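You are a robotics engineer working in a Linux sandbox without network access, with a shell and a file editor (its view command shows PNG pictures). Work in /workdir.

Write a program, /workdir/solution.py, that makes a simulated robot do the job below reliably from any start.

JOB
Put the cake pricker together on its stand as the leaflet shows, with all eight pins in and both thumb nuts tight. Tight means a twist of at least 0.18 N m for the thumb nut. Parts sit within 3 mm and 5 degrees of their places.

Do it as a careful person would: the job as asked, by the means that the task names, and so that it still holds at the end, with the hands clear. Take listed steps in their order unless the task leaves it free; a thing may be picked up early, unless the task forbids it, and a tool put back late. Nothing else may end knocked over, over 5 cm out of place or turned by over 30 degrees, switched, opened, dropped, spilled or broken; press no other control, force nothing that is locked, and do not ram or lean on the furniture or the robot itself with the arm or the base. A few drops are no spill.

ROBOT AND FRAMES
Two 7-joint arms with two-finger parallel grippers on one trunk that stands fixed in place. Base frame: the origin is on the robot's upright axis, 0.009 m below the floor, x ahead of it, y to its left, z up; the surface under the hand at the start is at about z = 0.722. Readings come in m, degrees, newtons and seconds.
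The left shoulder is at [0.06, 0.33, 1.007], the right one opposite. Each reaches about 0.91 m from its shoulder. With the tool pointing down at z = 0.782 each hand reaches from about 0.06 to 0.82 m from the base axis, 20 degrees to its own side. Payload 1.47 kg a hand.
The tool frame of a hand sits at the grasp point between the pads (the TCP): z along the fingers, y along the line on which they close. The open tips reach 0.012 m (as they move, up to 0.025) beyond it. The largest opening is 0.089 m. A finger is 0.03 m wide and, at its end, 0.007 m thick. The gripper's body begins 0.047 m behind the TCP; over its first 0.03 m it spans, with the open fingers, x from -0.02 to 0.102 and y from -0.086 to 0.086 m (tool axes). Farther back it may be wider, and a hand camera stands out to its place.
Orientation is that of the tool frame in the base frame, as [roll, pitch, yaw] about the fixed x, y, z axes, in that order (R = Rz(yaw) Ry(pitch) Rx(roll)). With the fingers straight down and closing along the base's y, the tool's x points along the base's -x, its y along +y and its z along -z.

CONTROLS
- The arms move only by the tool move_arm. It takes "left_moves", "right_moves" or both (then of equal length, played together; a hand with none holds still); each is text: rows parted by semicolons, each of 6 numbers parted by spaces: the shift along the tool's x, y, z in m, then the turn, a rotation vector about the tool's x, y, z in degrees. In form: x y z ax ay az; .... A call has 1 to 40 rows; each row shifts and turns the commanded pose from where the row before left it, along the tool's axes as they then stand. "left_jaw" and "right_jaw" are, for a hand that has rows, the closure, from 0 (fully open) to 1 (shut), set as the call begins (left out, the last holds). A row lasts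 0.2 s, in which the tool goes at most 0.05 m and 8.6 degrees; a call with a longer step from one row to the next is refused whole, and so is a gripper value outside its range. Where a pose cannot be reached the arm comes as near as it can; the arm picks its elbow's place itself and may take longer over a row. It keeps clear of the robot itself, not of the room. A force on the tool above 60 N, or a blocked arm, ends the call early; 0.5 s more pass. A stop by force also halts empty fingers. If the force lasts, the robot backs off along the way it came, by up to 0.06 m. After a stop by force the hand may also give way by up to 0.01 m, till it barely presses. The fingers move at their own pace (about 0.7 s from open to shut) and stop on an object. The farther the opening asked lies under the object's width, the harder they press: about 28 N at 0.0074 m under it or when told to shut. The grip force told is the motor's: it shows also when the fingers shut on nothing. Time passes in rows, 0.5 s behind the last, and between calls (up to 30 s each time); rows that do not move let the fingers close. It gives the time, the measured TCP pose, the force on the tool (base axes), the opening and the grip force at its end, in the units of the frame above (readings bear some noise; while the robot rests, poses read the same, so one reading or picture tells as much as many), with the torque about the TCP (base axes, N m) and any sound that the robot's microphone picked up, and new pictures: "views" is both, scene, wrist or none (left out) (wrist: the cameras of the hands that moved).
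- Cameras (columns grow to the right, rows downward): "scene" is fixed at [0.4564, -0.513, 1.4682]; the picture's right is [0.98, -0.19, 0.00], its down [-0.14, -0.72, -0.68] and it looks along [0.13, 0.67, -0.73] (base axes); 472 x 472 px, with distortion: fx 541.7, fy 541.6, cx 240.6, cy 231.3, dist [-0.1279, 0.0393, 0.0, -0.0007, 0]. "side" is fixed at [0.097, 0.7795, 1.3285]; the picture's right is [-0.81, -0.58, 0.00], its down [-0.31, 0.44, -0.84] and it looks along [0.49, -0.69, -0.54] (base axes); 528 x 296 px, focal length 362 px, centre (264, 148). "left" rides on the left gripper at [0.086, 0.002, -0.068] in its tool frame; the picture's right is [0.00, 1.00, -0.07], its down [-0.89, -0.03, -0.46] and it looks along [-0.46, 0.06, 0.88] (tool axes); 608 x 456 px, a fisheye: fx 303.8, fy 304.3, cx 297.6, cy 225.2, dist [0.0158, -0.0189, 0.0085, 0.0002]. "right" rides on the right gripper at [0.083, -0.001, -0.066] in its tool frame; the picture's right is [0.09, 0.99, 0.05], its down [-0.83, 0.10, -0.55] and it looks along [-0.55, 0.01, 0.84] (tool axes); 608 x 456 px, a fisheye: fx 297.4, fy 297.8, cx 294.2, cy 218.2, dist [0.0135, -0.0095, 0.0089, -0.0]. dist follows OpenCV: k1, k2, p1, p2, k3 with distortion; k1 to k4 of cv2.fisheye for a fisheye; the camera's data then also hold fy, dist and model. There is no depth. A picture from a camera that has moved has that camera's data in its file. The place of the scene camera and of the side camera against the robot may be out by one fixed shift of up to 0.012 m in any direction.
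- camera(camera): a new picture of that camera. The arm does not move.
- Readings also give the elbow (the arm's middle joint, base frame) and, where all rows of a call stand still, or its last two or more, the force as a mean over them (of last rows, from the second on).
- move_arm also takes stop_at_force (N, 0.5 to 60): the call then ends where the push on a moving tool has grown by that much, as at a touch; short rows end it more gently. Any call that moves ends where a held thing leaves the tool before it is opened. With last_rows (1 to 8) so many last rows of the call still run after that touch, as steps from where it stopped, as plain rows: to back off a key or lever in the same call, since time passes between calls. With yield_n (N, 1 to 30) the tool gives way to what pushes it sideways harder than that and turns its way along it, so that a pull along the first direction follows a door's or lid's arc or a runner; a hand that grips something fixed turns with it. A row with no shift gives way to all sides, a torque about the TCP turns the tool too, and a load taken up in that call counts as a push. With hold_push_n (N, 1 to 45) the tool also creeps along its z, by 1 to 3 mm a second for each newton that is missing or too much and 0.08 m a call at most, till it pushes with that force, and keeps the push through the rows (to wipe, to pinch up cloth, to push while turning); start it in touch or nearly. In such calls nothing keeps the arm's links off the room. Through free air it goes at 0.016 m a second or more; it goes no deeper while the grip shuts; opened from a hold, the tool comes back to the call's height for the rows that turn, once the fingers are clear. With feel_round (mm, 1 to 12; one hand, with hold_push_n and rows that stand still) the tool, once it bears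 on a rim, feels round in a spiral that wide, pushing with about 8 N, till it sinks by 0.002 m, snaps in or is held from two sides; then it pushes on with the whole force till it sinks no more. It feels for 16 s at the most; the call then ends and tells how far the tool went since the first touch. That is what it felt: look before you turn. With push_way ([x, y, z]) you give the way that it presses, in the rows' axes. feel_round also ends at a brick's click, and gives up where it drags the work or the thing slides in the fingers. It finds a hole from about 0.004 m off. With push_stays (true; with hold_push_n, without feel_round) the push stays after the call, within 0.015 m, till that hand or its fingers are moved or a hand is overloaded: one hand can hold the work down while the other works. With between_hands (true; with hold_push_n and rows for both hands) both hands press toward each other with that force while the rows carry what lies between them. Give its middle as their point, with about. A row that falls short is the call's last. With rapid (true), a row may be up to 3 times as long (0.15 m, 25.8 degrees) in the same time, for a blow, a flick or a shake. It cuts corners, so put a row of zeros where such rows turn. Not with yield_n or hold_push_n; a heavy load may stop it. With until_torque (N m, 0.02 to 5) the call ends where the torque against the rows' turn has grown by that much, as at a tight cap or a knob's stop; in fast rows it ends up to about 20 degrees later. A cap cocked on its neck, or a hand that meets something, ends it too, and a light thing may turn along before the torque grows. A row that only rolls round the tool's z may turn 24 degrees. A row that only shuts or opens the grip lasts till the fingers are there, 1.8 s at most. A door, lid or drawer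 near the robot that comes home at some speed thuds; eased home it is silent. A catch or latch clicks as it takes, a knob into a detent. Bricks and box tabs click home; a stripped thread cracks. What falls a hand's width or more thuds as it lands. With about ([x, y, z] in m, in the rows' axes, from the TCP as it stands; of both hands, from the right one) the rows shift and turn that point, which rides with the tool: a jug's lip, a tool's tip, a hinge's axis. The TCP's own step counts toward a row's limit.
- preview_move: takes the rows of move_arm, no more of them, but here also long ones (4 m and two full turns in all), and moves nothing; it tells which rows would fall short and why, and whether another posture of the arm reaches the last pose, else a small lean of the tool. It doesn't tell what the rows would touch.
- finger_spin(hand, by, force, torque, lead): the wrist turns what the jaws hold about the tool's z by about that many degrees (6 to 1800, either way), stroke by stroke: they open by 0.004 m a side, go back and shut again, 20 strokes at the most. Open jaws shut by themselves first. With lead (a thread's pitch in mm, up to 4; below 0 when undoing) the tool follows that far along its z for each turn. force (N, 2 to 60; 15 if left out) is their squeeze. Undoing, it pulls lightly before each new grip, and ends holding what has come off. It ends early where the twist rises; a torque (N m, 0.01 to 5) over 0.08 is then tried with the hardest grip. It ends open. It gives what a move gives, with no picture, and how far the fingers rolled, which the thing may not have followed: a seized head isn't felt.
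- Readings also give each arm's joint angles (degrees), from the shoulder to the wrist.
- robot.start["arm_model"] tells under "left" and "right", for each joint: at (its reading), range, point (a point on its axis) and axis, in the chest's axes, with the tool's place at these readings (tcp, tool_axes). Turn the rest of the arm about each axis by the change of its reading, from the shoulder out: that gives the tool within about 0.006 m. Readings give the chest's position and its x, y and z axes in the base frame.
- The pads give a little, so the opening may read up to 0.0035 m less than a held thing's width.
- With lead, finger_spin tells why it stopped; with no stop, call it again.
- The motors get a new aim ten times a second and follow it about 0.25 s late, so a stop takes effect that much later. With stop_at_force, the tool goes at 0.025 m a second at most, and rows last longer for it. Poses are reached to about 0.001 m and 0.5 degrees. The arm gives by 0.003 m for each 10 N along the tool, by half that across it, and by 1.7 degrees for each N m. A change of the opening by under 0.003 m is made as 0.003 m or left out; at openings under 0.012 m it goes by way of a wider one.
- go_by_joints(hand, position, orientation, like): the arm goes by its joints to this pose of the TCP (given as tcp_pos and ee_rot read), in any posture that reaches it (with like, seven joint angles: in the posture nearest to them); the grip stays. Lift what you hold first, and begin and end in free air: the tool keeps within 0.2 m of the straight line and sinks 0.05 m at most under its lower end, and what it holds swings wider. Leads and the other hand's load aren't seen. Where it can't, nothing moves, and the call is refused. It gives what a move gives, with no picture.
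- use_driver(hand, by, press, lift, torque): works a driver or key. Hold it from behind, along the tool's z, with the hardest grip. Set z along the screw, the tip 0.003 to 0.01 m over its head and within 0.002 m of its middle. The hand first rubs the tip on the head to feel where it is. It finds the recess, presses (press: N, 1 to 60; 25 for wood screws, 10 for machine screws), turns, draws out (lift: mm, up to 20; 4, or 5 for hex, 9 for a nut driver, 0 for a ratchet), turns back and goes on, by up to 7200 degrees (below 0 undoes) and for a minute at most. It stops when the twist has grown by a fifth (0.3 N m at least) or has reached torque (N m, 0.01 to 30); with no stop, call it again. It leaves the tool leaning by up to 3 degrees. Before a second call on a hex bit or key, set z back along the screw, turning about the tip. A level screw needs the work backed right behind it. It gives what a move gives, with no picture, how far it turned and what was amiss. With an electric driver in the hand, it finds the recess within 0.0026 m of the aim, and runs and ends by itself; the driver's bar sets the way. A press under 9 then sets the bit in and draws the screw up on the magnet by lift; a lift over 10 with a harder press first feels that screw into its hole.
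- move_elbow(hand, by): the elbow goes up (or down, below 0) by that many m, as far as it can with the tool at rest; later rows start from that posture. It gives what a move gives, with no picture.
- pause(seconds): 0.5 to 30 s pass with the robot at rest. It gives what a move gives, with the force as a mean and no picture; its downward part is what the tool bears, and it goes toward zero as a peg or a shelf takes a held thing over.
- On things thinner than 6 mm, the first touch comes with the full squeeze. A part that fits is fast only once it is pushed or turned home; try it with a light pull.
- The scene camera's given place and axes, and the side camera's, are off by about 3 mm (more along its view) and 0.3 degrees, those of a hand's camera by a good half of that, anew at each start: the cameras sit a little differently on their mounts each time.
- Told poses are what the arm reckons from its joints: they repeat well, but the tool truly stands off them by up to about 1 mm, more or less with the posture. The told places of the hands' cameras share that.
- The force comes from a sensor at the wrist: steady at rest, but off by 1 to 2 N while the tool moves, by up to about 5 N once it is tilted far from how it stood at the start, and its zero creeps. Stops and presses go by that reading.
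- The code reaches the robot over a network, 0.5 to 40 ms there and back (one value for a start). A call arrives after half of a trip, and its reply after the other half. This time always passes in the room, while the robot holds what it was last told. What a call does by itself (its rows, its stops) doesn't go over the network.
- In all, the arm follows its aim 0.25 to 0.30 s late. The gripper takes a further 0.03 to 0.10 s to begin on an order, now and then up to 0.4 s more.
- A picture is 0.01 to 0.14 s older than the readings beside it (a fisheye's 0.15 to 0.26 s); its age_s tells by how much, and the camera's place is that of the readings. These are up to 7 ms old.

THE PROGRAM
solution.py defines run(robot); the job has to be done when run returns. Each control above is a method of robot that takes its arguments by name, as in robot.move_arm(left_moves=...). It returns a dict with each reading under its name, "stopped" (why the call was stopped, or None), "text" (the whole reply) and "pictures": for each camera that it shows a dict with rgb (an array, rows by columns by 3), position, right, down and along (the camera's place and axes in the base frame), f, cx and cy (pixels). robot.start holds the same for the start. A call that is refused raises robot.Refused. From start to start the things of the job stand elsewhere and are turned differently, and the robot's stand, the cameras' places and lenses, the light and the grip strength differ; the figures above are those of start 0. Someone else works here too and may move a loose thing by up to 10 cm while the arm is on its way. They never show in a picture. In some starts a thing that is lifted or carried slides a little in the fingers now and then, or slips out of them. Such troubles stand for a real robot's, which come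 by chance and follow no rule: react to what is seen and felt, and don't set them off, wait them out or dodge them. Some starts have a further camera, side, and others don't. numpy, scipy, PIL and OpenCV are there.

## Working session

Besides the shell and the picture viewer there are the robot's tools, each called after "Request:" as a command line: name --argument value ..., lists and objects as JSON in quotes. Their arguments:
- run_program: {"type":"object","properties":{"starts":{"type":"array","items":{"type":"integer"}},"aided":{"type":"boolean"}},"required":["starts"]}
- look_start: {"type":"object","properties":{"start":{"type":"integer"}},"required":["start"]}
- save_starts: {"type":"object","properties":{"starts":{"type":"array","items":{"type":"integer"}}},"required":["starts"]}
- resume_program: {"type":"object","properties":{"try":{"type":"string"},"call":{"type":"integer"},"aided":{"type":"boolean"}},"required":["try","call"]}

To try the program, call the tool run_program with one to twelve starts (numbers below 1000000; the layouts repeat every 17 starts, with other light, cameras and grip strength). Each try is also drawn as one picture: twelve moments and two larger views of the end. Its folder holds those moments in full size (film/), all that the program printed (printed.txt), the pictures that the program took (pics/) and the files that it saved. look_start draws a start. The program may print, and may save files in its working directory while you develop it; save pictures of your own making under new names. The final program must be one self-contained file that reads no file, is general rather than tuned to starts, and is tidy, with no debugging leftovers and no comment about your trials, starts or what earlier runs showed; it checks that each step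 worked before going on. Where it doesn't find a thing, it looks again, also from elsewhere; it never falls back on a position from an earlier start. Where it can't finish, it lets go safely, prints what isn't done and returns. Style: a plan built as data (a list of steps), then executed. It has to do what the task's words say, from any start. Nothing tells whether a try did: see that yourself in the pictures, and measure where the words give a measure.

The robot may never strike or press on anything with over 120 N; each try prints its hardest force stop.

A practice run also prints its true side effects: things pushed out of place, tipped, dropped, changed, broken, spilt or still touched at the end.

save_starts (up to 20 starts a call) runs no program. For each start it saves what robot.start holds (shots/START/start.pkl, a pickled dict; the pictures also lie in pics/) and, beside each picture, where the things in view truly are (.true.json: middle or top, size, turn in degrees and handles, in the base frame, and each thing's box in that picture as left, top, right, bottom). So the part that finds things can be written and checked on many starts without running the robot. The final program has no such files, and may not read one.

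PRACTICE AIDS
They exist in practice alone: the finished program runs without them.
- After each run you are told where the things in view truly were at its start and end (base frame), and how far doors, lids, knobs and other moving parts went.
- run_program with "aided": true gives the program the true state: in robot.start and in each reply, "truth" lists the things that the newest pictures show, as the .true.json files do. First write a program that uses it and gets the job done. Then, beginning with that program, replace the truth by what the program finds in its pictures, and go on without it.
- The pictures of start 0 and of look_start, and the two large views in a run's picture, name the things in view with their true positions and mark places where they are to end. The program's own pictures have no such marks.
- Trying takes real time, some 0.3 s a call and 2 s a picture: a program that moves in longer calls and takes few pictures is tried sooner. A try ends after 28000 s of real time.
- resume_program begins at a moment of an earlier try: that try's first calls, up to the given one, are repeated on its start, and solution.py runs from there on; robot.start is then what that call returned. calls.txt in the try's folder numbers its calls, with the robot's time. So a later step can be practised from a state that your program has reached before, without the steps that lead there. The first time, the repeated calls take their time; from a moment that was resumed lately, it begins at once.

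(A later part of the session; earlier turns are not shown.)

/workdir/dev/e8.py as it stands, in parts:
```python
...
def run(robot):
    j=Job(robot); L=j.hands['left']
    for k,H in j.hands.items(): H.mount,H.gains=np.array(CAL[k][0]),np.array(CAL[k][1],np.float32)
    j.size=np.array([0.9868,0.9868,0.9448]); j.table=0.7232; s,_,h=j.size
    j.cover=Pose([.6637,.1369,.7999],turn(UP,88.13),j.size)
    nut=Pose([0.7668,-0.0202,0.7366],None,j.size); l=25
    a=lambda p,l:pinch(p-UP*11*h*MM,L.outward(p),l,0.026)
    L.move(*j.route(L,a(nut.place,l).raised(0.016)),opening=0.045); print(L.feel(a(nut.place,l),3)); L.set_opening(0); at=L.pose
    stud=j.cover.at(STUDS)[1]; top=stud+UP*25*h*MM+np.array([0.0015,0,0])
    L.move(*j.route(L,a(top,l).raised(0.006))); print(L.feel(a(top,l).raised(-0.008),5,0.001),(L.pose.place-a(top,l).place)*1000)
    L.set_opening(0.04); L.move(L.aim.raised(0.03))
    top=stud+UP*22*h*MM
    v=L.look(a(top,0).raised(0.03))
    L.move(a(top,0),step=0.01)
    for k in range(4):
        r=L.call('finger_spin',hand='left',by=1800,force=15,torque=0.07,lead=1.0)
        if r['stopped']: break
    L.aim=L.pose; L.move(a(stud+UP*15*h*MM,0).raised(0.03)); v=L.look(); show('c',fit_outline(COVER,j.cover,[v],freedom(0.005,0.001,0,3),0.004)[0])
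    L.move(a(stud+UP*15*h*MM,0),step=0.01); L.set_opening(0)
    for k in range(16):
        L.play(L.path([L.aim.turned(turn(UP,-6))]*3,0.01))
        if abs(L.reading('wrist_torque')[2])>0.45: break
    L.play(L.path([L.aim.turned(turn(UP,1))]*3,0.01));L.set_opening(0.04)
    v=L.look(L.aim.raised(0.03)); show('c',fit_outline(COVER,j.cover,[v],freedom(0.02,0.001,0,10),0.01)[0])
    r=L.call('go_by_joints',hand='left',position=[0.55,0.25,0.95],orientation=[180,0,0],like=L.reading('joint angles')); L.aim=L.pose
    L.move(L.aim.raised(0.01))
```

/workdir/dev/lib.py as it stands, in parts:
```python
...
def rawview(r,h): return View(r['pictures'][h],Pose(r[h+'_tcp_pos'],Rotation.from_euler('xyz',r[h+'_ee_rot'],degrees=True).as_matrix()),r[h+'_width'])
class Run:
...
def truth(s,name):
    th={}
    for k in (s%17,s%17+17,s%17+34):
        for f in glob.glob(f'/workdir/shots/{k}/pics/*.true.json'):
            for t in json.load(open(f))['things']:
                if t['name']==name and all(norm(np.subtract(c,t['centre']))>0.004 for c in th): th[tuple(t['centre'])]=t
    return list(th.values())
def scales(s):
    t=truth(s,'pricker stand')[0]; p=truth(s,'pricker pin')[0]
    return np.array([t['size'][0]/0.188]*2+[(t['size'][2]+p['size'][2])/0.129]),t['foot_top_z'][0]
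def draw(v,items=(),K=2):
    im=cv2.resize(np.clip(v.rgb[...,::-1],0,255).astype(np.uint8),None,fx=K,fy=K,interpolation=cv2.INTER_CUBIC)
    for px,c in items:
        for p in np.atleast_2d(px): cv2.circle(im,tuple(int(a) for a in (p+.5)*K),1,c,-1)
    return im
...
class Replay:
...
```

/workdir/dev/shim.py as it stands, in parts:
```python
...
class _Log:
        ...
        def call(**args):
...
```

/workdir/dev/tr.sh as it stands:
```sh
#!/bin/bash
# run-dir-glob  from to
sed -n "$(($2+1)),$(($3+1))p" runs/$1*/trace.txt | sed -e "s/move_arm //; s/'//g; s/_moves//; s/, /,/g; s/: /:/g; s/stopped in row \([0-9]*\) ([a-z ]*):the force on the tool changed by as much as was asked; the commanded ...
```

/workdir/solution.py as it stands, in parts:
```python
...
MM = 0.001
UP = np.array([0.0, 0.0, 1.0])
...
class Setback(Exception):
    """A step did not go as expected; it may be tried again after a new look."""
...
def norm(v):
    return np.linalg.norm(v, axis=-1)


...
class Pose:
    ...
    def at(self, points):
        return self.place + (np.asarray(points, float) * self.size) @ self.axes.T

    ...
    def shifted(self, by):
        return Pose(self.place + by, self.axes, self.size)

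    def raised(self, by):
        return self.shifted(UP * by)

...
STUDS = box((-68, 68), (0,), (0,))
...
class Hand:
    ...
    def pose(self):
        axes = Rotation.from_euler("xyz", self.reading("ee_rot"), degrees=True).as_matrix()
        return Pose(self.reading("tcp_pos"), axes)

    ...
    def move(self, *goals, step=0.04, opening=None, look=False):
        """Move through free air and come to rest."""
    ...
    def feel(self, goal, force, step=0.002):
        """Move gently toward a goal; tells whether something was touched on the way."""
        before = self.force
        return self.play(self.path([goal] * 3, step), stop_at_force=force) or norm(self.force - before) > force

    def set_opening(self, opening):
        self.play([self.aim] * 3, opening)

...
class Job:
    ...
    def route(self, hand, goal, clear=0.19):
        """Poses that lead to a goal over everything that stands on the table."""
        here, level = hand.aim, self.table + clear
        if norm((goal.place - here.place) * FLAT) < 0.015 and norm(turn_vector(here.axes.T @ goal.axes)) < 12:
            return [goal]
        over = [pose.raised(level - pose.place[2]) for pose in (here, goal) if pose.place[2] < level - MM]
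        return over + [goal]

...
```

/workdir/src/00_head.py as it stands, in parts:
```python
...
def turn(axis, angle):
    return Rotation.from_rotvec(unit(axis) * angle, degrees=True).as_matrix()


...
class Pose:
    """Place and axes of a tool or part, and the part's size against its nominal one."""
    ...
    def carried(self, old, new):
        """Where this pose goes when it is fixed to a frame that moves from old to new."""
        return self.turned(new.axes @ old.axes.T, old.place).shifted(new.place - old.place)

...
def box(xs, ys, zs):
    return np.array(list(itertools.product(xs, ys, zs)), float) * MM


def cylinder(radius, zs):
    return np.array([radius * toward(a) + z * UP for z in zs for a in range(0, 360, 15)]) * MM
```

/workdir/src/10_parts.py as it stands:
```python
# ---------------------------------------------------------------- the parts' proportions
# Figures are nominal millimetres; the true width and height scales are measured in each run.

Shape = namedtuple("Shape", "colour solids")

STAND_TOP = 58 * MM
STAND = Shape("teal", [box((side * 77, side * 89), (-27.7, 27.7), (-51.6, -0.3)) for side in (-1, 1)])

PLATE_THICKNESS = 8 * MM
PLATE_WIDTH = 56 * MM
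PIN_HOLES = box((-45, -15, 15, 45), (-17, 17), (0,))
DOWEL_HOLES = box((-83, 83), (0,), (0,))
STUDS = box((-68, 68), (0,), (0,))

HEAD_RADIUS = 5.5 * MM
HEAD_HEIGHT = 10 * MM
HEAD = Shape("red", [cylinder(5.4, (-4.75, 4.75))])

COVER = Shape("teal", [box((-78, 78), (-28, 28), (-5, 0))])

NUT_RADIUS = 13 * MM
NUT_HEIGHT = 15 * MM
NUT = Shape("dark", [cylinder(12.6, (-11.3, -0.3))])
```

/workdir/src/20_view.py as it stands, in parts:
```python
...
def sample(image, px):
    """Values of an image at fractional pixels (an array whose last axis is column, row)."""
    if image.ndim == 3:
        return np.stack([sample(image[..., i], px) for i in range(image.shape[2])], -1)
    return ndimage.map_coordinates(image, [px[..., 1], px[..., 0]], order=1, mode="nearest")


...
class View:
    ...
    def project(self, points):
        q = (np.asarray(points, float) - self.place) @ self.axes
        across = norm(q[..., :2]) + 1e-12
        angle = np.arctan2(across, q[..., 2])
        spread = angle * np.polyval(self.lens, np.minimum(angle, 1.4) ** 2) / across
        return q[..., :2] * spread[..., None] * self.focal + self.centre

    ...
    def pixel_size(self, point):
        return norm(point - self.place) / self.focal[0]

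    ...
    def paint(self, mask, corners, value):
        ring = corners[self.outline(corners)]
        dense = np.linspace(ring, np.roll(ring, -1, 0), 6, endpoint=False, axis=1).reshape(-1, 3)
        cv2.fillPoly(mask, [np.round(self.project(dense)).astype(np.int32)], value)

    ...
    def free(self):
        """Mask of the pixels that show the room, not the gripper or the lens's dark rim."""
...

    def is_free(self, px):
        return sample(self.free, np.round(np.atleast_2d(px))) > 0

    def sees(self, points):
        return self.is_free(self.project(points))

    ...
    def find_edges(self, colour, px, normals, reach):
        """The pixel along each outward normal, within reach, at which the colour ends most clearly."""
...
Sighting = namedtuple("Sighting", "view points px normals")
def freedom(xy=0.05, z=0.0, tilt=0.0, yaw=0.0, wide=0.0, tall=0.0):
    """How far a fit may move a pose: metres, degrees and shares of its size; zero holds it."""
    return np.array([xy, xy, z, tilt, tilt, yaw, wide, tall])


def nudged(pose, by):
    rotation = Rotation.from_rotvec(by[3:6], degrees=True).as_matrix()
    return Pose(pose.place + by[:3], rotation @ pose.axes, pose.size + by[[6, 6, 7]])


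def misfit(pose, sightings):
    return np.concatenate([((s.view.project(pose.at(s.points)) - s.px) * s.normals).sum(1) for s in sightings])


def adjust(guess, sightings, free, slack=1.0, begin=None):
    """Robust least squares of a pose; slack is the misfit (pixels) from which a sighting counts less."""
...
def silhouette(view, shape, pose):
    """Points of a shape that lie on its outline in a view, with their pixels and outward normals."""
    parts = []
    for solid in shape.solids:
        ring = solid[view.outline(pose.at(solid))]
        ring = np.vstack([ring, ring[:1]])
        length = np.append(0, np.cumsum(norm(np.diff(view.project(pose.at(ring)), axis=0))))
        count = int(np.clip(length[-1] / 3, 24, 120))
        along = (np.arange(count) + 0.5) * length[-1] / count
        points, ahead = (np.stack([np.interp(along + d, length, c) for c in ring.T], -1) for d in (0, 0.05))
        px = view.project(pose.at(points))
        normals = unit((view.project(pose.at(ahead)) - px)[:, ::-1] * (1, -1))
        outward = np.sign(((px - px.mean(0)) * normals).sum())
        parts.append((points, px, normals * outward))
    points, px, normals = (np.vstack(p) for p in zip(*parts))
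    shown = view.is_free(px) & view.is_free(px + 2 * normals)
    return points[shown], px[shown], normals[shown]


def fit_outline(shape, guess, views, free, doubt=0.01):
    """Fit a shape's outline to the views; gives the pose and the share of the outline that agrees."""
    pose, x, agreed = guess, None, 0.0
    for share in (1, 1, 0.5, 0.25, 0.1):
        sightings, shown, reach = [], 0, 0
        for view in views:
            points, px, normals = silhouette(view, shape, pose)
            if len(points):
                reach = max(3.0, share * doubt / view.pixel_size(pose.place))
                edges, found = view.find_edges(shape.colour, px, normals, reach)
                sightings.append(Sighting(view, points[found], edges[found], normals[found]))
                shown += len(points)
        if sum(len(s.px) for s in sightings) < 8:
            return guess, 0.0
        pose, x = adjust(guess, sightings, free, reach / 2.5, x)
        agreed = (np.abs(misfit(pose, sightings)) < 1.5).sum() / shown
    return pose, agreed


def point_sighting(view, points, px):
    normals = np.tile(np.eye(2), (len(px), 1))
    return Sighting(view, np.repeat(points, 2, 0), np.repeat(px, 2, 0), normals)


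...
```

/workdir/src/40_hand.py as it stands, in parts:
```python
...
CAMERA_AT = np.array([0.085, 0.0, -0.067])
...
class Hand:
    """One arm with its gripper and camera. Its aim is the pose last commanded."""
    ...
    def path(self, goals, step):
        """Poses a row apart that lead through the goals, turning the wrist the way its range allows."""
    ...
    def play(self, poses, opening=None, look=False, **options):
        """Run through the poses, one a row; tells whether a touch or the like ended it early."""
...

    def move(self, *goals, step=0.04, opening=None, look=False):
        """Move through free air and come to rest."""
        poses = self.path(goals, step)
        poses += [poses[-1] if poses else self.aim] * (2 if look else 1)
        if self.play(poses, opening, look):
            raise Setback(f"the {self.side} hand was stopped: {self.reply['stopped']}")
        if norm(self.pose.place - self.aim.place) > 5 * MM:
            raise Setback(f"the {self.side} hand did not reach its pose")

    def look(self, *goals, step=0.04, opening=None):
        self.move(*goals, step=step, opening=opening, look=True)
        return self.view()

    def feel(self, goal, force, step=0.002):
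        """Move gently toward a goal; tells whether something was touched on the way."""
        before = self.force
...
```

```bash
cd /workdir && python3 - <<'E'
s=open('dev/e8.py').read()
old=s[s.index("    stud=j.cover.at(STUDS)[1]"):s.index("    L.set_opening(0.04); L.move(L.aim.raised(0.03))")]
new='''    stud=j.cover.at(STUDS)[1]; side=j.cover.at((0.048,0,0))
    B=a(stud+UP*15*h*MM,l); R=B.shifted(side-stud)
    L.move(*j.route(L,R.raised(0.005))); t=L.feel(R.raised(-0.004),3,0.001); print('ref',t,np.round((L.pose.place-R.place)*1000,1),L.force); L.move(R.raised(0.013))
    for d in ((0,0),(0.6,0),(1.2,0),(2,0),(4,0),(-0.6,0),(-1.2,0),(-2,0),(0,0.6),(0,1.2),(0,-0.6),(0,-1.2),(0,-2)):
        C=B.shifted(np.array([*d,0])*MM); L.move(C.raised(0.012)); t=L.feel(C.raised(0.002),3,0.001); print(d,t,np.round((L.pose.place-B.place)*1000,1),L.force); L.move(C.raised(0.012))
    C=B.shifted(np.array([1.5,1.0,0])*MM); L.move(C.raised(0.011))
    r=L.call('move_arm',left_moves='0 0 0 0 0 0; 0 0 0 0 0 0',hold_push_n=8,feel_round=4,push_way=(-UP@L.aim.axes).tolist()); L.aim=L.pose
    print('round',np.round((L.pose.place-B.place)*1000,1),L.force,_LOG._n)
'''
open('dev/e8.py','w').write(s.replace(old,new))
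E
cat src/*.py dev/res10.py dev/e8.py dev/shim.py > solution.py
```

```text
(no output)
```

Request:
resume_program --try "010_start0" --call 114

```text
start 0: the program crashed; ended at 348 s after 49 calls; force stops 0; side effects: the hand isn't clear of sp nut0; picture: runs/013_start0/film.png
truly, at the start (base frame, m): pricker stand middle [0.663, 0.136, 0.756], turned -92.0 degrees; pin plate middle [0.57, 0.444, 0.759], turned -79.0 degrees; pricker pin middle [0.657, -0.078, 0.759], turned -112.0 degrees; pricker pin middle [0.651, -0.117, 0.759], turned -154.0 degrees; pricker pin middle [0.646, -0.156, 0.759], turned 66.0 degrees; pricker pin middle [0.64, -0.196, 0.759], turned -154.0 degrees; pricker pin middle [0.608, -0.071, 0.759], turned -34.0 degrees; pricker pin middle [0.603, -0.11, 0.759], turned -162.0 degrees; pricker pin middle [0.597, -0.149, 0.759], turned 38.0 degrees; pricker pin middle [0.591, -0.189, 0.759], turned -157.0 degrees; pricker cover middle [0.679, 0.432, 0.765], turned 92.0 degrees; thumb nut middle [0.766, -0.02, 0.729], turned 30.0 degrees; thumb nut middle [0.697, -0.158, 0.737], turned 77.0 degrees; plate board middle [0.616, 0.437, 0.733], turned -86.0 degrees; pin board middle [0.619, -0.133, 0.75], turned -98.0 degrees
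truly, at the end (base frame, m): pricker stand middle [0.66, 0.142, 0.756], turned -89.0 degrees; pin plate middle [0.659, 0.142, 0.793], turned 91.0 degrees; pricker pin middle [0.643, 0.157, 0.767], turned 60.0 degrees; pricker pin middle [0.642, 0.187, 0.767], turned 43.0 degrees; pricker pin middle [0.643, 0.127, 0.767], turned -145.0 degrees; pricker cover middle [0.659, 0.143, 0.816], turned 91.0 degrees; thumb nut middle [0.659, 0.21, 0.813], turned 54.0 degrees; thumb nut middle [0.696, -0.158, 0.737], turned 77.0 degrees; pricker leaflet middle [0.893, 0.149, 0.842], turned -84.0 degrees; plate board middle [0.616, 0.437, 0.733], turned -86.0 degrees; pin board middle [0.619, -0.132, 0.75], turned -98.0 degrees
False
ref True [-0.4  0.5  4.6] [ 0.9  0.1 -0.2]
(0, 0) True [-0.3 -0.   5.4] [ 0.9  0.3 -0.2]
(0.6, 0) True [ 0.5 -0.5  5.7] [ 1.2  0.3 -0.4]
(1.2, 0) True [1.  0.1 5.9] [-0.2 -0.7 -0.7]
(2, 0) True [ 1.2 -0.   5.8] [-0.3 -0.8 -0.8]
(4, 0) True [3.9 0.6 6.2] [-0.3 -0.6 -1.5]
(-0.6, 0) True [ 0.2 -0.1  5.8] [2.7 1.  0.2]
(-1.2, 0) True [-1.4  0.3  5.4] [1.1 1.1 0.2]
(-2, 0) True [-2.1  0.5  5.6] [2.1 1.1 0.4]
(0, 0.6) True [-1.   0.6  5.8] [ 0.3  0.9 -1. ]
(0, 1.2) True [-0.2  1.2  5.7] [ 0.7  0.7 -0.3]
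(0, -0.6) True [-0.1 -1.2  8.2] [ 0.9  0.5 -0.1]
(0, -1.2) True [ 0.2 -1.4  8. ] [1.  0.2 0. ]
(0, -2) True [ 0.  -1.3  8.1] [0.6 0.3 0. ]
round [-6.1  5.2  4. ] [-3.6 -5.7  8.3] 47
Traceback (most recent call last):
  File "solution.py", line 902, in run
    _run(_LOG)
    ~~~~^^^^^^
  File "solution.py", line 844, in run
    L.set_opening(0.04); L.move(L.aim.raised(0.03))
                         ~~~~~~^^^^^^^^^^^^^^^^^^^^
  File "solution.py", line 720, in move
    raise Setback(f"the {self.side} hand did not reach its pose")
<run_path>.Setback: the left hand did not reach its pose
```

```bash
cd /workdir; dev/tr.sh 013 46 80 400
```

```text
46 {left:2} 327.5 [0.6672,0.2044,0.8436] [-179.6,-25.4,-12.0] [0.8,0.1,-1.1] [-0.03,0.04,-0.02] 0.0239 28.2 [8,25,3,116,-5,14,4]  
47 {left:2,hold_push_n:8,feel_round:4,push_way:[-0.4226182617406935,-5.880693009478527e-15,0.9063077870366525]} 344.9 [0.6595,0.2092,0.837] [179.6,-25.4,-12.1] [-3.6,-5.7,8.3] [-0.14,0.02,-0.02] 0.0239 27.8 [6,24,5,118,-4,12,2]  [the left tool went since the first touch:[-0.0083,0.0052,-0.0039]]
48 {left:3,left_jaw:0.551} 346.7 [0.6594,0.2091,0.837] [179.7,-25.5,-12.1] [0.7,0.1,-0.8] [-0.02,0.02,-0.01] 0.04 0.0 [6,24,5,118,-4,12,2]  
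49 {left:2} 347.6 [0.6595,0.2165,0.8604] [179.7,-25.0,-11.6] [0.7,0.2,-0.6] [-0.03,0.04,-0.01] 0.04 0.2 [5,21,6,118,-3,16,1]  
```

```bash
cd /workdir && dev/tr.sh 013 4 21 150 | cut -d' ' -f1,2,4,6,7,8; dev/tr.sh 013 34 40 150 | cut -d' ' -f1,2,4,6,7,8; ls runs/013*/film runs/013*/pics | head -40
```

```text
4 {left:13} [0.6642,0.1851,0.8382] [0.9,0.3,-0.6] [-0.04,0.08,-0.02] 0.0252
5 {left:12,saf:3} [0.6645,0.1848,0.8376] [0.9,0.1,-0.2] [-0.03,0.07,-0.01] 0.0252
6 {left:2} [0.6649,0.184,0.8456] [0.7,0.3,-0.7] [-0.05,0.06,-0.02] 0.0252
7 {left:2} [0.6657,0.2038,0.845] [1.0,0.4,-0.8] [-0.05,0.07,-0.03] 0.0252
8 {left:13,saf:3} [0.6653,0.204,0.8384] [0.9,0.3,-0.2] [-0.02,0.09,-0.03] 0.0248
9 {left:2} [0.665,0.204,0.8437] [0.4,0.0,-3.1] [0.07,0.08,-0.04] 0.0248
10 {left:2} [0.6657,0.2037,0.8439] [-0.7,0.3,-3.2] [0.1,0.15,-0.03] 0.0248
11 {left:13,saf:3} [0.6661,0.2035,0.8387] [1.2,0.3,-0.4] [-0.06,0.02,-0.03] 0.0239
12 {left:2} [0.6663,0.2035,0.8441] [0.6,-2.0,-2.9] [0.01,0.08,-0.04] 0.0239
13 {left:2} [0.6663,0.2036,0.844] [0.5,-2.2,-2.9] [0.0,0.07,-0.04] 0.0239
14 {left:13,saf:3} [0.6666,0.2041,0.8389] [-0.2,-0.7,-0.7] [-0.13,0.09,-0.02] 0.0239
15 {left:2} [0.6667,0.2036,0.8446] [0.8,-1.2,-2.6] [0.02,0.11,-0.03] 0.0239
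16 {left:2} [0.6667,0.2036,0.8445] [0.5,-2.3,-3.2] [0.01,0.08,-0.02] 0.0239
17 {left:13,saf:3} [0.6668,0.204,0.8388] [-0.3,-0.8,-0.8] [-0.06,0.08,-0.01] 0.0239
18 {left:2} [0.6673,0.2039,0.8438] [-0.7,-2.0,-3.2] [0.0,0.13,-0.02] 0.0239
19 {left:2} [0.6689,0.2042,0.8442] [-1.8,-0.8,-2.7] [0.03,0.2,-0.04] 0.0239
20 {left:13,saf:3} [0.6695,0.2046,0.8392] [-0.3,-0.6,-1.5] [-0.05,0.12,-0.06] 0.0239
21 {left:2} [0.6691,0.2043,0.8439] [-2.0,1.0,-2.4] [0.03,0.27,-0.31] 0.0239
34 {left:2} [0.6656,0.2048,0.8445] [-1.2,-0.2,-2.7] [0.11,0.21,-0.02] 0.0239
35 {left:13,saf:3} [0.6654,0.2052,0.8387] [0.7,0.7,-0.3] [-0.21,0.03,0.0] 0.0239
36 {left:2} [0.6656,0.2051,0.8435] [-0.8,-0.1,-3.3] [0.11,0.1,-0.03] 0.0239
37 {left:2} [0.6661,0.2021,0.8449] [0.7,0.2,-0.9] [-0.04,0.04,-0.02] 0.0239
38 {left:13,saf:3} [0.6655,0.2028,0.8412] [0.9,0.5,-0.1] [-0.04,0.08,-0.02] 0.0239
39 {left:2} [0.6657,0.2038,0.8447] [0.7,0.4,-0.5] [-0.06,0.07,-0.03] 0.0239
40 {left:2} [0.6657,0.2029,0.8452] [0.9,0.1,-0.8] [-0.02,0.06,-0.01] 0.0239
runs/013_start0/film:
00_255s.png
01_270s.png
02_270s.png
03_285s.png
04_285s.png
05_300s.png
06_300s.png
07_318s.png
08_318s.png
09_345s.png
10_345s.png
11_348s.png

runs/013_start0/pics:
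146_left.json
146_left.png
```

View /workdir/runs/013_start0/film.png

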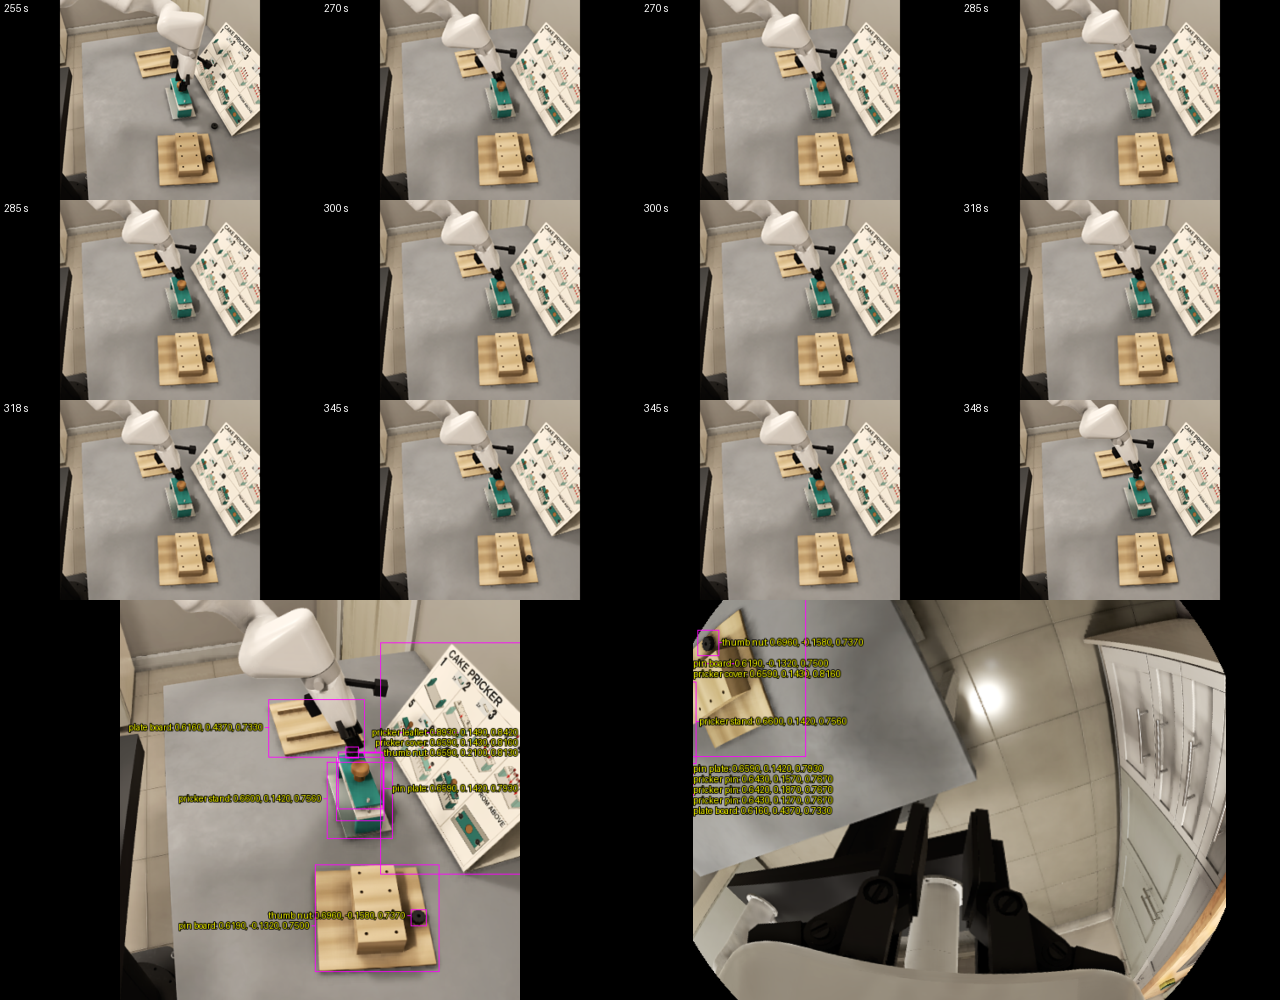

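```bash
cd /workdir && python3 - <<'E'
p='src/40_hand.py'; s=open(p).read()
old=s[s.index("    def move("):s.index("    def look(")]
new='''    def move(self, *goals, step=0.04, opening=None, look=False):
        """Move through free air and come to rest."""
        goals = goals or [self.aim]
        for _ in range(3):
            poses = self.path(goals, step)
            if self.play(poses + poses[-1:] * 2, opening, look):
                raise Setback(f"the {self.side} hand was stopped: {self.reply['stopped']}")
            if norm(self.pose.at(CAMERA_AT) - self.aim.at(CAMERA_AT)) < 2.5 * MM:
                return
            self.aim, goals = self.pose, goals[-1:]
            if norm(self.force) > 8:
                break
        raise Setback(f"the {self.side} hand did not reach its pose")

'''
open(p,'w').write(s.replace(old,new))
s=open('dev/e8.py').read()
old=s[s.index("    L.move(*j.route(L,R.raised(0.005)))"):s.index("    L.set_opening(0.04); L.move(L.aim.raised(0.03))")]
new='''    L.move(*j.route(L,B.raised(0.013)))
    for d in ((-1.2,0),(0,1.2),(0.9,0),(-0.8,0),(0,0.8),(0,0)):
        C=B.shifted(np.array([*d,0])*MM); L.move(C.raised(0.012)); f0=L.force; t=L.feel(C.raised(0.002),3,0.001); print(d,t,np.round((L.pose.place-B.place)*1000,1),L.force)
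        L.move(L.aim.raised(0.003)); print('  pull',L.force-f0)
        if (L.force-f0)[2]<-0.7: break
    L.feel(L.aim.raised(-0.006),3,0.001)
'''
s=s.replace(old,new)
open('dev/e8.py','w').write(s)
E
cat src/*.py dev/res10.py dev/e8.py dev/shim.py > solution.py
```

```text
(no output)
```

Request:
resume_program --try "010_start0" --call 114

```text
start 0: the program ran to its end; ended at 473 s after 40 calls; force stops 0; side effects: none; picture: runs/014_start0/film.png
truly, at the start (base frame, m): pricker stand middle [0.663, 0.136, 0.756], turned -92.0 degrees; pin plate middle [0.57, 0.444, 0.759], turned -79.0 degrees; pricker pin middle [0.657, -0.078, 0.759], turned -112.0 degrees; pricker pin middle [0.651, -0.117, 0.759], turned -154.0 degrees; pricker pin middle [0.646, -0.156, 0.759], turned 66.0 degrees; pricker pin middle [0.64, -0.196, 0.759], turned -154.0 degrees; pricker pin middle [0.608, -0.071, 0.759], turned -34.0 degrees; pricker pin middle [0.603, -0.11, 0.759], turned -162.0 degrees; pricker pin middle [0.597, -0.149, 0.759], turned 38.0 degrees; pricker pin middle [0.591, -0.189, 0.759], turned -157.0 degrees; pricker cover middle [0.679, 0.432, 0.765], turned 92.0 degrees; thumb nut middle [0.766, -0.02, 0.729], turned 30.0 degrees; thumb nut middle [0.697, -0.158, 0.737], turned 77.0 degrees; plate board middle [0.616, 0.437, 0.733], turned -86.0 degrees; pin board middle [0.619, -0.133, 0.75], turned -98.0 degrees
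truly, at the end (base frame, m): pricker stand middle [0.65, 0.138, 0.756], turned -104.0 degrees; pin plate middle [0.649, 0.138, 0.793], turned 76.0 degrees; pricker cover middle [0.65, 0.138, 0.816], turned 76.0 degrees; thumb nut middle [0.666, 0.203, 0.807], turned -127.0 degrees; thumb nut middle [0.696, -0.158, 0.737], turned 77.0 degrees; plate board middle [0.616, 0.437, 0.733], turned -86.0 degrees; pricker leaflet middle [0.893, 0.149, 0.842], turned -84.0 degrees; pin board middle [0.619, -0.132, 0.75], turned -98.0 degrees
False
(-1.2, 0) True [-1.8  0.1  5.5] [ 1.3 -0.1  0. ]
  pull [-0.1 -0.8 -1.8]
c [663.2 136.8 800.4] yaw 88.78 tilt 0.00 call 17
c [649.9 138.3 799.5] yaw 76.10 tilt 0.00 call 38
```

```bash
cd /workdir; n=$(grep -n finger_spin runs/014*/trace.txt | head -1 | cut -d: -f1); dev/tr.sh 014 $((n-2)) 80 300 | sed 's/\[left force.*//'
```

```text
12 {left:6} 282.2 [0.6655,0.204,0.8358] [179.8,-0.3,-11.8] [0.4,0.1,0.2] [-0.01,0.05,0.02] 0.04 0.0 [8,36,4,88,-3,55,2]  
13 finger_spin {hand:left,by:1800,force:15,torque:0.07,lead:1.0} 345.3 [0.6648,0.2032,0.8337] [179.7,0.1,167.6] [0.3,0.1,-0.2] [-0.02,0.04,0.01] 0.0379 0.2 [-15,42,36,87,-28,59,-164]  [fingers rolled:1080.0,strokes:7]
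14 finger_spin {hand:left,by:1800,force:15,torque:0.07,lead:1.0} 405.6 [0.6651,0.204,0.8324] [-180.0,0.0,167.3] [0.3,0.0,0.0] [0.01,0.03,0.01] 0.036 0.1 [-15,42,36,87,-27,59,-165]  [fingers rolled:900.0,strokes:6]
15 finger_spin {hand:left,by:1800,force:15,torque:0.07,lead:1.0} 439.8 [0.6648,0.2042,0.832] [-179.7,0.0,-92.7] [0.2,0.2,-0.3] [-0.02,0.03,0.02] 0.0364 0.1 [-2,38,18,89,-13,55,-73] the twist at the wrist rose to the torque asked for [fingers rolled:309.0,strokes:4,stopped:the twist at the wrist rose
16 {left:13} 443.0 [0.6658,0.2037,0.8592] [-179.9,0.1,-11.7] [0.1,0.1,-0.2] [-0.02,0.02,0.01] 0.0364 0.0 [9,35,3,86,-2,59,1]  
17 {left:3,V} 444.1 [0.6658,0.2037,0.8594] [-179.9,0.1,-11.8] [-0.1,0.1,-0.2] [-0.02,0.0,0.01] 0.0364 0.1 [9,35,3,86,-2,59,1]  
18 {left:6} 445.9 [0.6657,0.2036,0.8292] [-179.9,0.1,-11.8] [0.0,0.0,-0.1] [0.0,-0.01,0.02] 0.0364 0.0 [10,37,3,88,-2,55,1]  
19 {left:3,left_jaw:1.0} 447.3 [0.6657,0.2036,0.8293] [-179.9,0.1,-11.8] [-0.2,0.2,0.2] [0.07,-0.02,-0.07] 0.0244 28.3 [10,37,3,88,-2,55,1]  
20 {left:3} 448.4 [0.666,0.2036,0.8293] [-179.9,0.1,-17.5] [0.4,-0.3,-0.1] [0.0,0.01,0.12] 0.0239 27.8 [9,37,4,88,-3,55,-4]  
21 {left:3} 449.6 [0.666,0.2035,0.8293] [-179.9,0.1,-23.4] [0.4,0.3,-0.2] [-0.12,0.0,0.17] 0.0239 27.6 [8,37,5,88,-4,55,-9]  
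22 {left:3} 450.7 [0.666,0.2035,0.8293] [-179.9,0.1,-29.4] [-0.2,-0.6,-0.1] [0.01,-0.03,0.14] 0.0237 27.6 [7,37,6,88,-5,55,-15]  
23 {left:3} 451.9 [0.666,0.2034,0.8293] [-179.9,0.1,-35.1] [-0.2,-0.2,-0.1] [0.06,-0.01,0.19] 0.0237 27.7 [6,37,7,88,-6,55,-20]  
24 {left:3} 453.0 [0.6662,0.2036,0.8293] [-179.9,0.1,-41.2] [1.0,0.2,-0.3] [-0.09,0.0,0.33] 0.0239 28.0 [5,37,8,88,-6,55,-26]  
25 {left:3} 454.2 [0.6661,0.2036,0.8293] [-179.8,0.0,-47.1] [2.0,-0.4,-0.4] [-0.1,-0.09,0.3] 0.0239 28.1 [4,37,10,88,-7,55,-31]  
26 {left:3} 455.3 [0.6656,0.2034,0.8293] [-179.7,-0.1,-53.0] [2.0,-0.9,-0.3] [0.02,-0.06,0.25] 0.0239 28.1 [4,37,11,88,-8,55,-36]  
27 {left:3} 456.5 [0.666,0.2037,0.8292] [-179.8,-0.1,-58.9] [2.1,0.1,-0.1] [-0.05,-0.03,0.27] 0.0244 28.2 [3,37,12,88,-9,55,-42]  
28 {left:3} 457.6 [0.666,0.2035,0.8293] [-179.8,0.0,-65.2] [1.6,-0.2,0.1] [-0.03,0.01,0.3] 0.0248 27.6 [2,38,13,88,-10,55,-48]  
29 {left:3} 458.8 [0.6659,0.204,0.8292] [-179.8,0.0,-71.3] [0.3,0.8,-0.1] [0.01,0.0,0.25] 0.0256 28.3 [1,38,14,88,-11,55,-53]  
30 {left:3} 459.9 [0.666,0.204,0.8292] [-179.8,0.0,-77.0] [0.2,0.5,-0.2] [-0.05,-0.02,0.2] 0.0256 28.0 [0,38,15,88,-11,55,-58]  
31 {left:3} 461.1 [0.6661,0.204,0.8292] [-179.8,0.1,-83.4] [0.1,0.1,-0.1] [0.0,-0.02,0.16] 0.0256 27.7 [-1,38,16,88,-12,55,-64]  
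32 {left:3} 462.2 [0.6662,0.2042,0.8293] [-179.8,0.1,-89.5] [0.2,0.6,-0.4] [-0.03,-0.01,0.1] 0.0252 28.0 [-2,38,18,88,-13,56,-70]  
33 {left:3} 463.4 [0.6661,0.2031,0.8292] [-179.8,0.1,-95.5] [-0.1,-0.1,-0.3] [-0.02,0.0,0.03] 0.0248 27.5 [-3,38,19,88,-14,56,-75]  
34 {left:3} 464.6 [0.6661,0.2029,0.8292] [-179.7,0.1,-101.4] [0.2,-0.3,-0.3] [-0.05,-0.01,0.2] 0.0239 28.0 [-3,38,20,88,-15,56,-81]  
35 {left:3} 465.7 [0.6669,0.204,0.8294] [-179.9,0.1,-107.1] [2.2,-0.2,-0.2] [-0.07,-0.04,0.31] 0.0239 28.0 [-4,39,21,88,-16,56,-86]  
36 {left:3} 466.9 [0.6657,0.2035,0.8293] [-179.9,0.1,-106.7] [0.8,0.1,0.0] [0.05,0.0,-0.05] 0.0239 27.9 [-4,39,21,88,-16,56,-86]  
37 {left:3,left_jaw:0.551} 468.2 [0.6657,0.2035,0.8293] [-179.9,0.1,-106.7] [0.2,0.1,-0.4] [-0.02,0.04,0.01] 0.04 0.1 [-4,39,21,88,-16,56,-86]  
38 {left:3,V} 469.4 [0.6659,0.2034,0.8596] [-179.9,0.1,-106.7] [0.1,0.0,-0.5] [0.0,0.01,0.0] 0.04 0.1 [-4,36,21,86,-15,60,-86]  
39 go_by_joints {hand:left,position:[0.55,0.25,0.95],orientation:[180,0,0],like:[-4.4,36.5,21.3,86.4,-14.6,59.7,-86.3]} 471.9 [0.5496,0.2503,0.9498] [-180.0,-0.2,0.0] [0.2,0.3,-0.4] [-0.03,0.02,0.01] 0.04 0.0 [54,8,-47,113,7,61,4]  
40 {left:3} 473.1 [0.5494,0.2504,0.9605] [-180.0,-0.2,-0.2] [0.0,0.1,-0.3] [-0.01,0.0,0.01] 0.04 0.1 [54,8,-47,112,6,63,5]  
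```

```bash
cd /workdir && python3 - <<'E'
p='src/10_parts.py'; s=open(p).read()
s=s.replace('Shape = namedtuple("Shape", "colour solids")','Shape = namedtuple("Shape", "colour solids screens roughness", defaults=((), 0.0))')
s=s.replace('COVER = Shape("teal", [box((-78, 78), (-28, 28), (-5, 0))])','''COVER_THICKNESS = 5 * MM
KNOB_RADIUS = 19 * MM
KNOB = np.vstack([cylinder(21, (17, 38)), cylinder(14, (0, 44))])
COVER = Shape("teal", [box((-78, 78), (-28, 28), (-5, 0))], screens=[KNOB])''')
s=s.replace('NUT = Shape("dark", [cylinder(12.6, (-11.3, -0.3))])','NUT = Shape("dark", [cylinder(12.6, (-11.3, -0.3))], roughness=0.6 * MM)')
open(p,'w').write(s)
p='src/20_view.py'; s=open(p).read()
old=s[s.index("def fit_outline("):s.index("def point_sighting")]
new='''def fit_outline(shape, guess, views, free, doubt=0.01):
    """Fit a shape's outline to the views; gives the pose and the share of the outline that agrees."""
    pose, x, agreed = guess, None, 0.0
    for share in (1, 1, 0.5, 0.25, 0.1):
        sightings, shown, finest = [], 0, np.inf
        for view in views:
            points, px, normals = silhouette(view, shape, pose)
            if len(points):
                finest = min(finest, view.pixel_size(pose.place))
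                reach = max(3.0, (share * doubt + 2 * shape.roughness) / view.pixel_size(pose.place))
                edges, found = view.find_edges(shape.colour, px, normals, reach)
                found &= view.is_free(edges, [pose.at(screen) for screen in shape.screens])
                sightings.append(Sighting(view, points[found], edges[found], normals[found]))
                shown += len(points)
        if sum(len(s.px) for s in sightings) < 8:
            return guess, 0.0
        rough = shape.roughness / finest
        pose, x = adjust(guess, sightings, free, max(1.2, 0.4 * share * doubt / finest) + 2 * rough, x)
        agreed = (np.abs(misfit(pose, sightings)) < 1.5 + rough).sum() / shown
    return pose, agreed


'''
s=s.replace(old,new)
s=s.replace("    shown = view.is_free(px) & view.is_free(px + 2 * normals)","    shown = view.is_free(px, [pose.at(screen) for screen in shape.screens]) & view.is_free(px + 2 * normals)")
old=s[s.index("    def is_free("):s.index("    def sees(")]
new='''    def is_free(self, px, screens=()):
        mask = self.free.copy() if screens else self.free
        for corners in screens:
            self.paint(mask, corners, 0)
        return sample(mask, np.round(np.atleast_2d(px))) > 0

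'''
s=s.replace(old,new)
open(p,'w').write(s)
E
cat > /tmp/c.py <<'E'
import sys; sys.path.insert(0,'/workdir/dev')
from lib import *
import lib
from scipy.optimize import least_squares
def dims(shape,pose,views):
    S=[]
    for v in views:
        p,px,n=silhouette(v,shape,pose)
        if len(p):
            e,f=v.find_edges(shape.colour,px,n,4); f&=v.is_free(e,[pose.at(k) for k in shape.screens]); S.append(Sighting(v,p[f],e[f],n[f]))
    def P(x):
        q=nudged(pose,np.r_[x[:6],0,0]); q.size=pose.size*(1+x[6:]); return q
    r=least_squares(lambda x:misfit(P(x),S),np.zeros(9),loss='cauchy',f_scale=0.7,x_scale=[1e-3]*3+[1]*3+[.01]*3); return r.x,np.median(abs(r.fun))
def tp(s):
    size,z0=scales(s); t=truth(s,'pricker cover')[0]
    return Pose([*t['centre'][:2],t['foot_top_z'][0]+0.005*size[2]],turn(UP,t['yaw']),size),t
for name in ('5_0','5_11','5_3','10_0'):
    s=int(name.split('_')[1]); R=Run(name); T,t=tp(s)
    vs=[(i,R.view(i,'left')) for i,(_,_,r) in enumerate(R.L) if 'left' in r['pictures'] and i<106]
    vs=[(i,v) for i,v in vs if v.sees(T.at(COVER.solids[0])).sum()>=6 and norm(v.place-T.place)<0.36]
    V=[v for _,v in vs]
    P,q=fit_outline(COVER,T,V,freedom(.01,.01,5,5),0.005); x,m=dims(COVER,P,V)
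    print(name,t['size'],T.size,[i for i,_ in vs],(P.place-T.place)*1000,'tilt %.1f q %.2f'%(P.tilt,q),'dims',(1+x[6:])*[156,56,5],'dz',x[2]*1000,m)
    for i,v in vs[:6]+vs[-1:]:
        p,q=fit_outline(COVER,T.shifted([.003,-.002,.002]),[v],freedom(.01,.01,5,5),0.008); print('   ',i,(p.place-T.place)*1000,'tilt %.1f q %.2f d %.2f'%(p.tilt,q,norm(v.place-T.place)))
E
python3 /tmp/c.py
```

```text
5_0 [0.154, 0.055, 0.044] [0.99 0.99 0.95] [2, 6, 9, 10, 11, 12] [ 1.13 -0.45  0.49] tilt 0.5 q 0.99 dims [155.86  55.33   6.78] dz 0.5372236801448323 0.3095051902293453
    2 [ 1.4   0.05 -0.12] tilt 0.7 q 1.00 d 0.35
    6 [ 0.81 -0.73  1.21] tilt 0.2 q 1.00 d 0.23
    9 [ 1.45 -0.74  0.12] tilt 1.9 q 0.99 d 0.20
    10 [ 0.59 -0.79  1.1 ] tilt 0.9 q 1.00 d 0.23
    11 [0.72 0.31 0.6 ] tilt 0.6 q 1.00 d 0.23
    12 [ 0.73 -0.27  0.73] tilt 0.2 q 1.00 d 0.23
    12 [ 0.73 -0.27  0.73] tilt 0.2 q 1.00 d 0.23
5_11 [0.14, 0.05, 0.048] [0.9  0.9  1.02] [6, 7, 10] [1.04 0.53 1.17] tilt 0.8 q 0.98 dims [154.35  54.18   5.39] dz 1.3631342105092121 0.2881924286672062
    6 [1.19 0.75 1.48] tilt 0.5 q 0.98 d 0.23
    7 [1.12 0.88 0.4 ] tilt 0.4 q 0.99 d 0.21
    10 [ 2.28  0.68 -1.5 ] tilt 1.4 q 0.99 d 0.22
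    10 [ 2.28  0.68 -1.5 ] tilt 1.4 q 0.99 d 0.22
5_3 [0.159, 0.057, 0.051] [1.02 1.02 1.09] [2, 6, 10] [ 0.84  0.83 -1.08] tilt 0.8 q 0.99 dims [157.12  56.22   5.6 ] dz 0.0024090589216671393 0.21837610542933025
    2 [ 1.07  0.58 -0.32] tilt 1.7 q 0.99 d 0.34
    6 [-0.12  0.19  0.15] tilt 0.2 q 1.00 d 0.23
    10 [-0.75  0.8   0.46] tilt 0.2 q 1.00 d 0.23
    10 [-0.75  0.8   0.46] tilt 0.2 q 1.00 d 0.23
10_0 [0.154, 0.055, 0.044] [0.99 0.99 0.95] [1, 26, 105] [ 0.54 -0.28  0.82] tilt 0.4 q 0.83 dims [155.89  55.54   5.74] dz 0.32566016990994984 0.1318362126386472
    1 [ 0.85 -0.13 -0.09] tilt 1.6 q 0.99 d 0.35
    26 [0.58 1.4  0.19] tilt 1.2 q 1.00 d 0.34
    105 [-1.72 -4.09 -4.73] tilt 4.9 q 0.58 d 0.19
    105 [-1.72 -4.09 -4.73] tilt 4.9 q 0.58 d 0.19
```

```bash
cd /workdir && cat > /tmp/c2.py <<'E'
import sys; sys.path.insert(0,'/workdir/dev')
from lib import *
R=Run('10_0'); size,z0=scales(0); T=Pose([.6795,.4317,.7483],turn(UP,92),size)
ims=[]
for i,P in ((105,T),(109,T.carried(rawview(R.L[105][2],'left').tool,rawview(R.L[105][2],'left').tool))):
    v=R.view(i)
    if i==109:
        H=Hand(Replay('10_0'),'left'); H.reply=R.L[108][2]; P=T.carried(H.pose,v.tool)
    p,px,n=silhouette(v,COVER,P); e,f=v.find_edges('teal',px,n,4)
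    im=draw(v,[(px,(0,0,255)),(e[f],(0,255,255))]); c=v.project(P.place).astype(int)*2
    t=cv2.resize(np.clip(128+v.teal*600,0,255).astype(np.uint8),None,fx=2,fy=2)
    ims+=[np.hstack([a[c[1]-150:c[1]+150,c[0]-380:c[0]+380] for a in (im,cv2.cvtColor(t,cv2.COLOR_GRAY2BGR))])]
    print(v.rgb[c[1]//2,c[0]//2-80:c[0]//2+100:20].round())
cv2.imwrite('/tmp/m.png',np.vstack(ims))
E
python3 /tmp/c2.py
```

```text
[[143. 192. 193.]
 [117. 177. 178.]
 [ 90. 147. 146.]
 [ 97.  75.  41.]
 [ 90.  59.  27.]
 [ 77.  54.  27.]
 [ 64. 113. 108.]
 [ 96. 162. 159.]
 [118. 174. 174.]]
[[ 53. 120. 118.]
 [ 10.  15.  14.]
 [  9.  12.  10.]
 [ 21.  20.  14.]
 [ 56.  38.  13.]
 [ 54.  37.  13.]
 [  1.   3.   2.]
 [  6.   7.   5.]
 [ 78. 116. 110.]]
```

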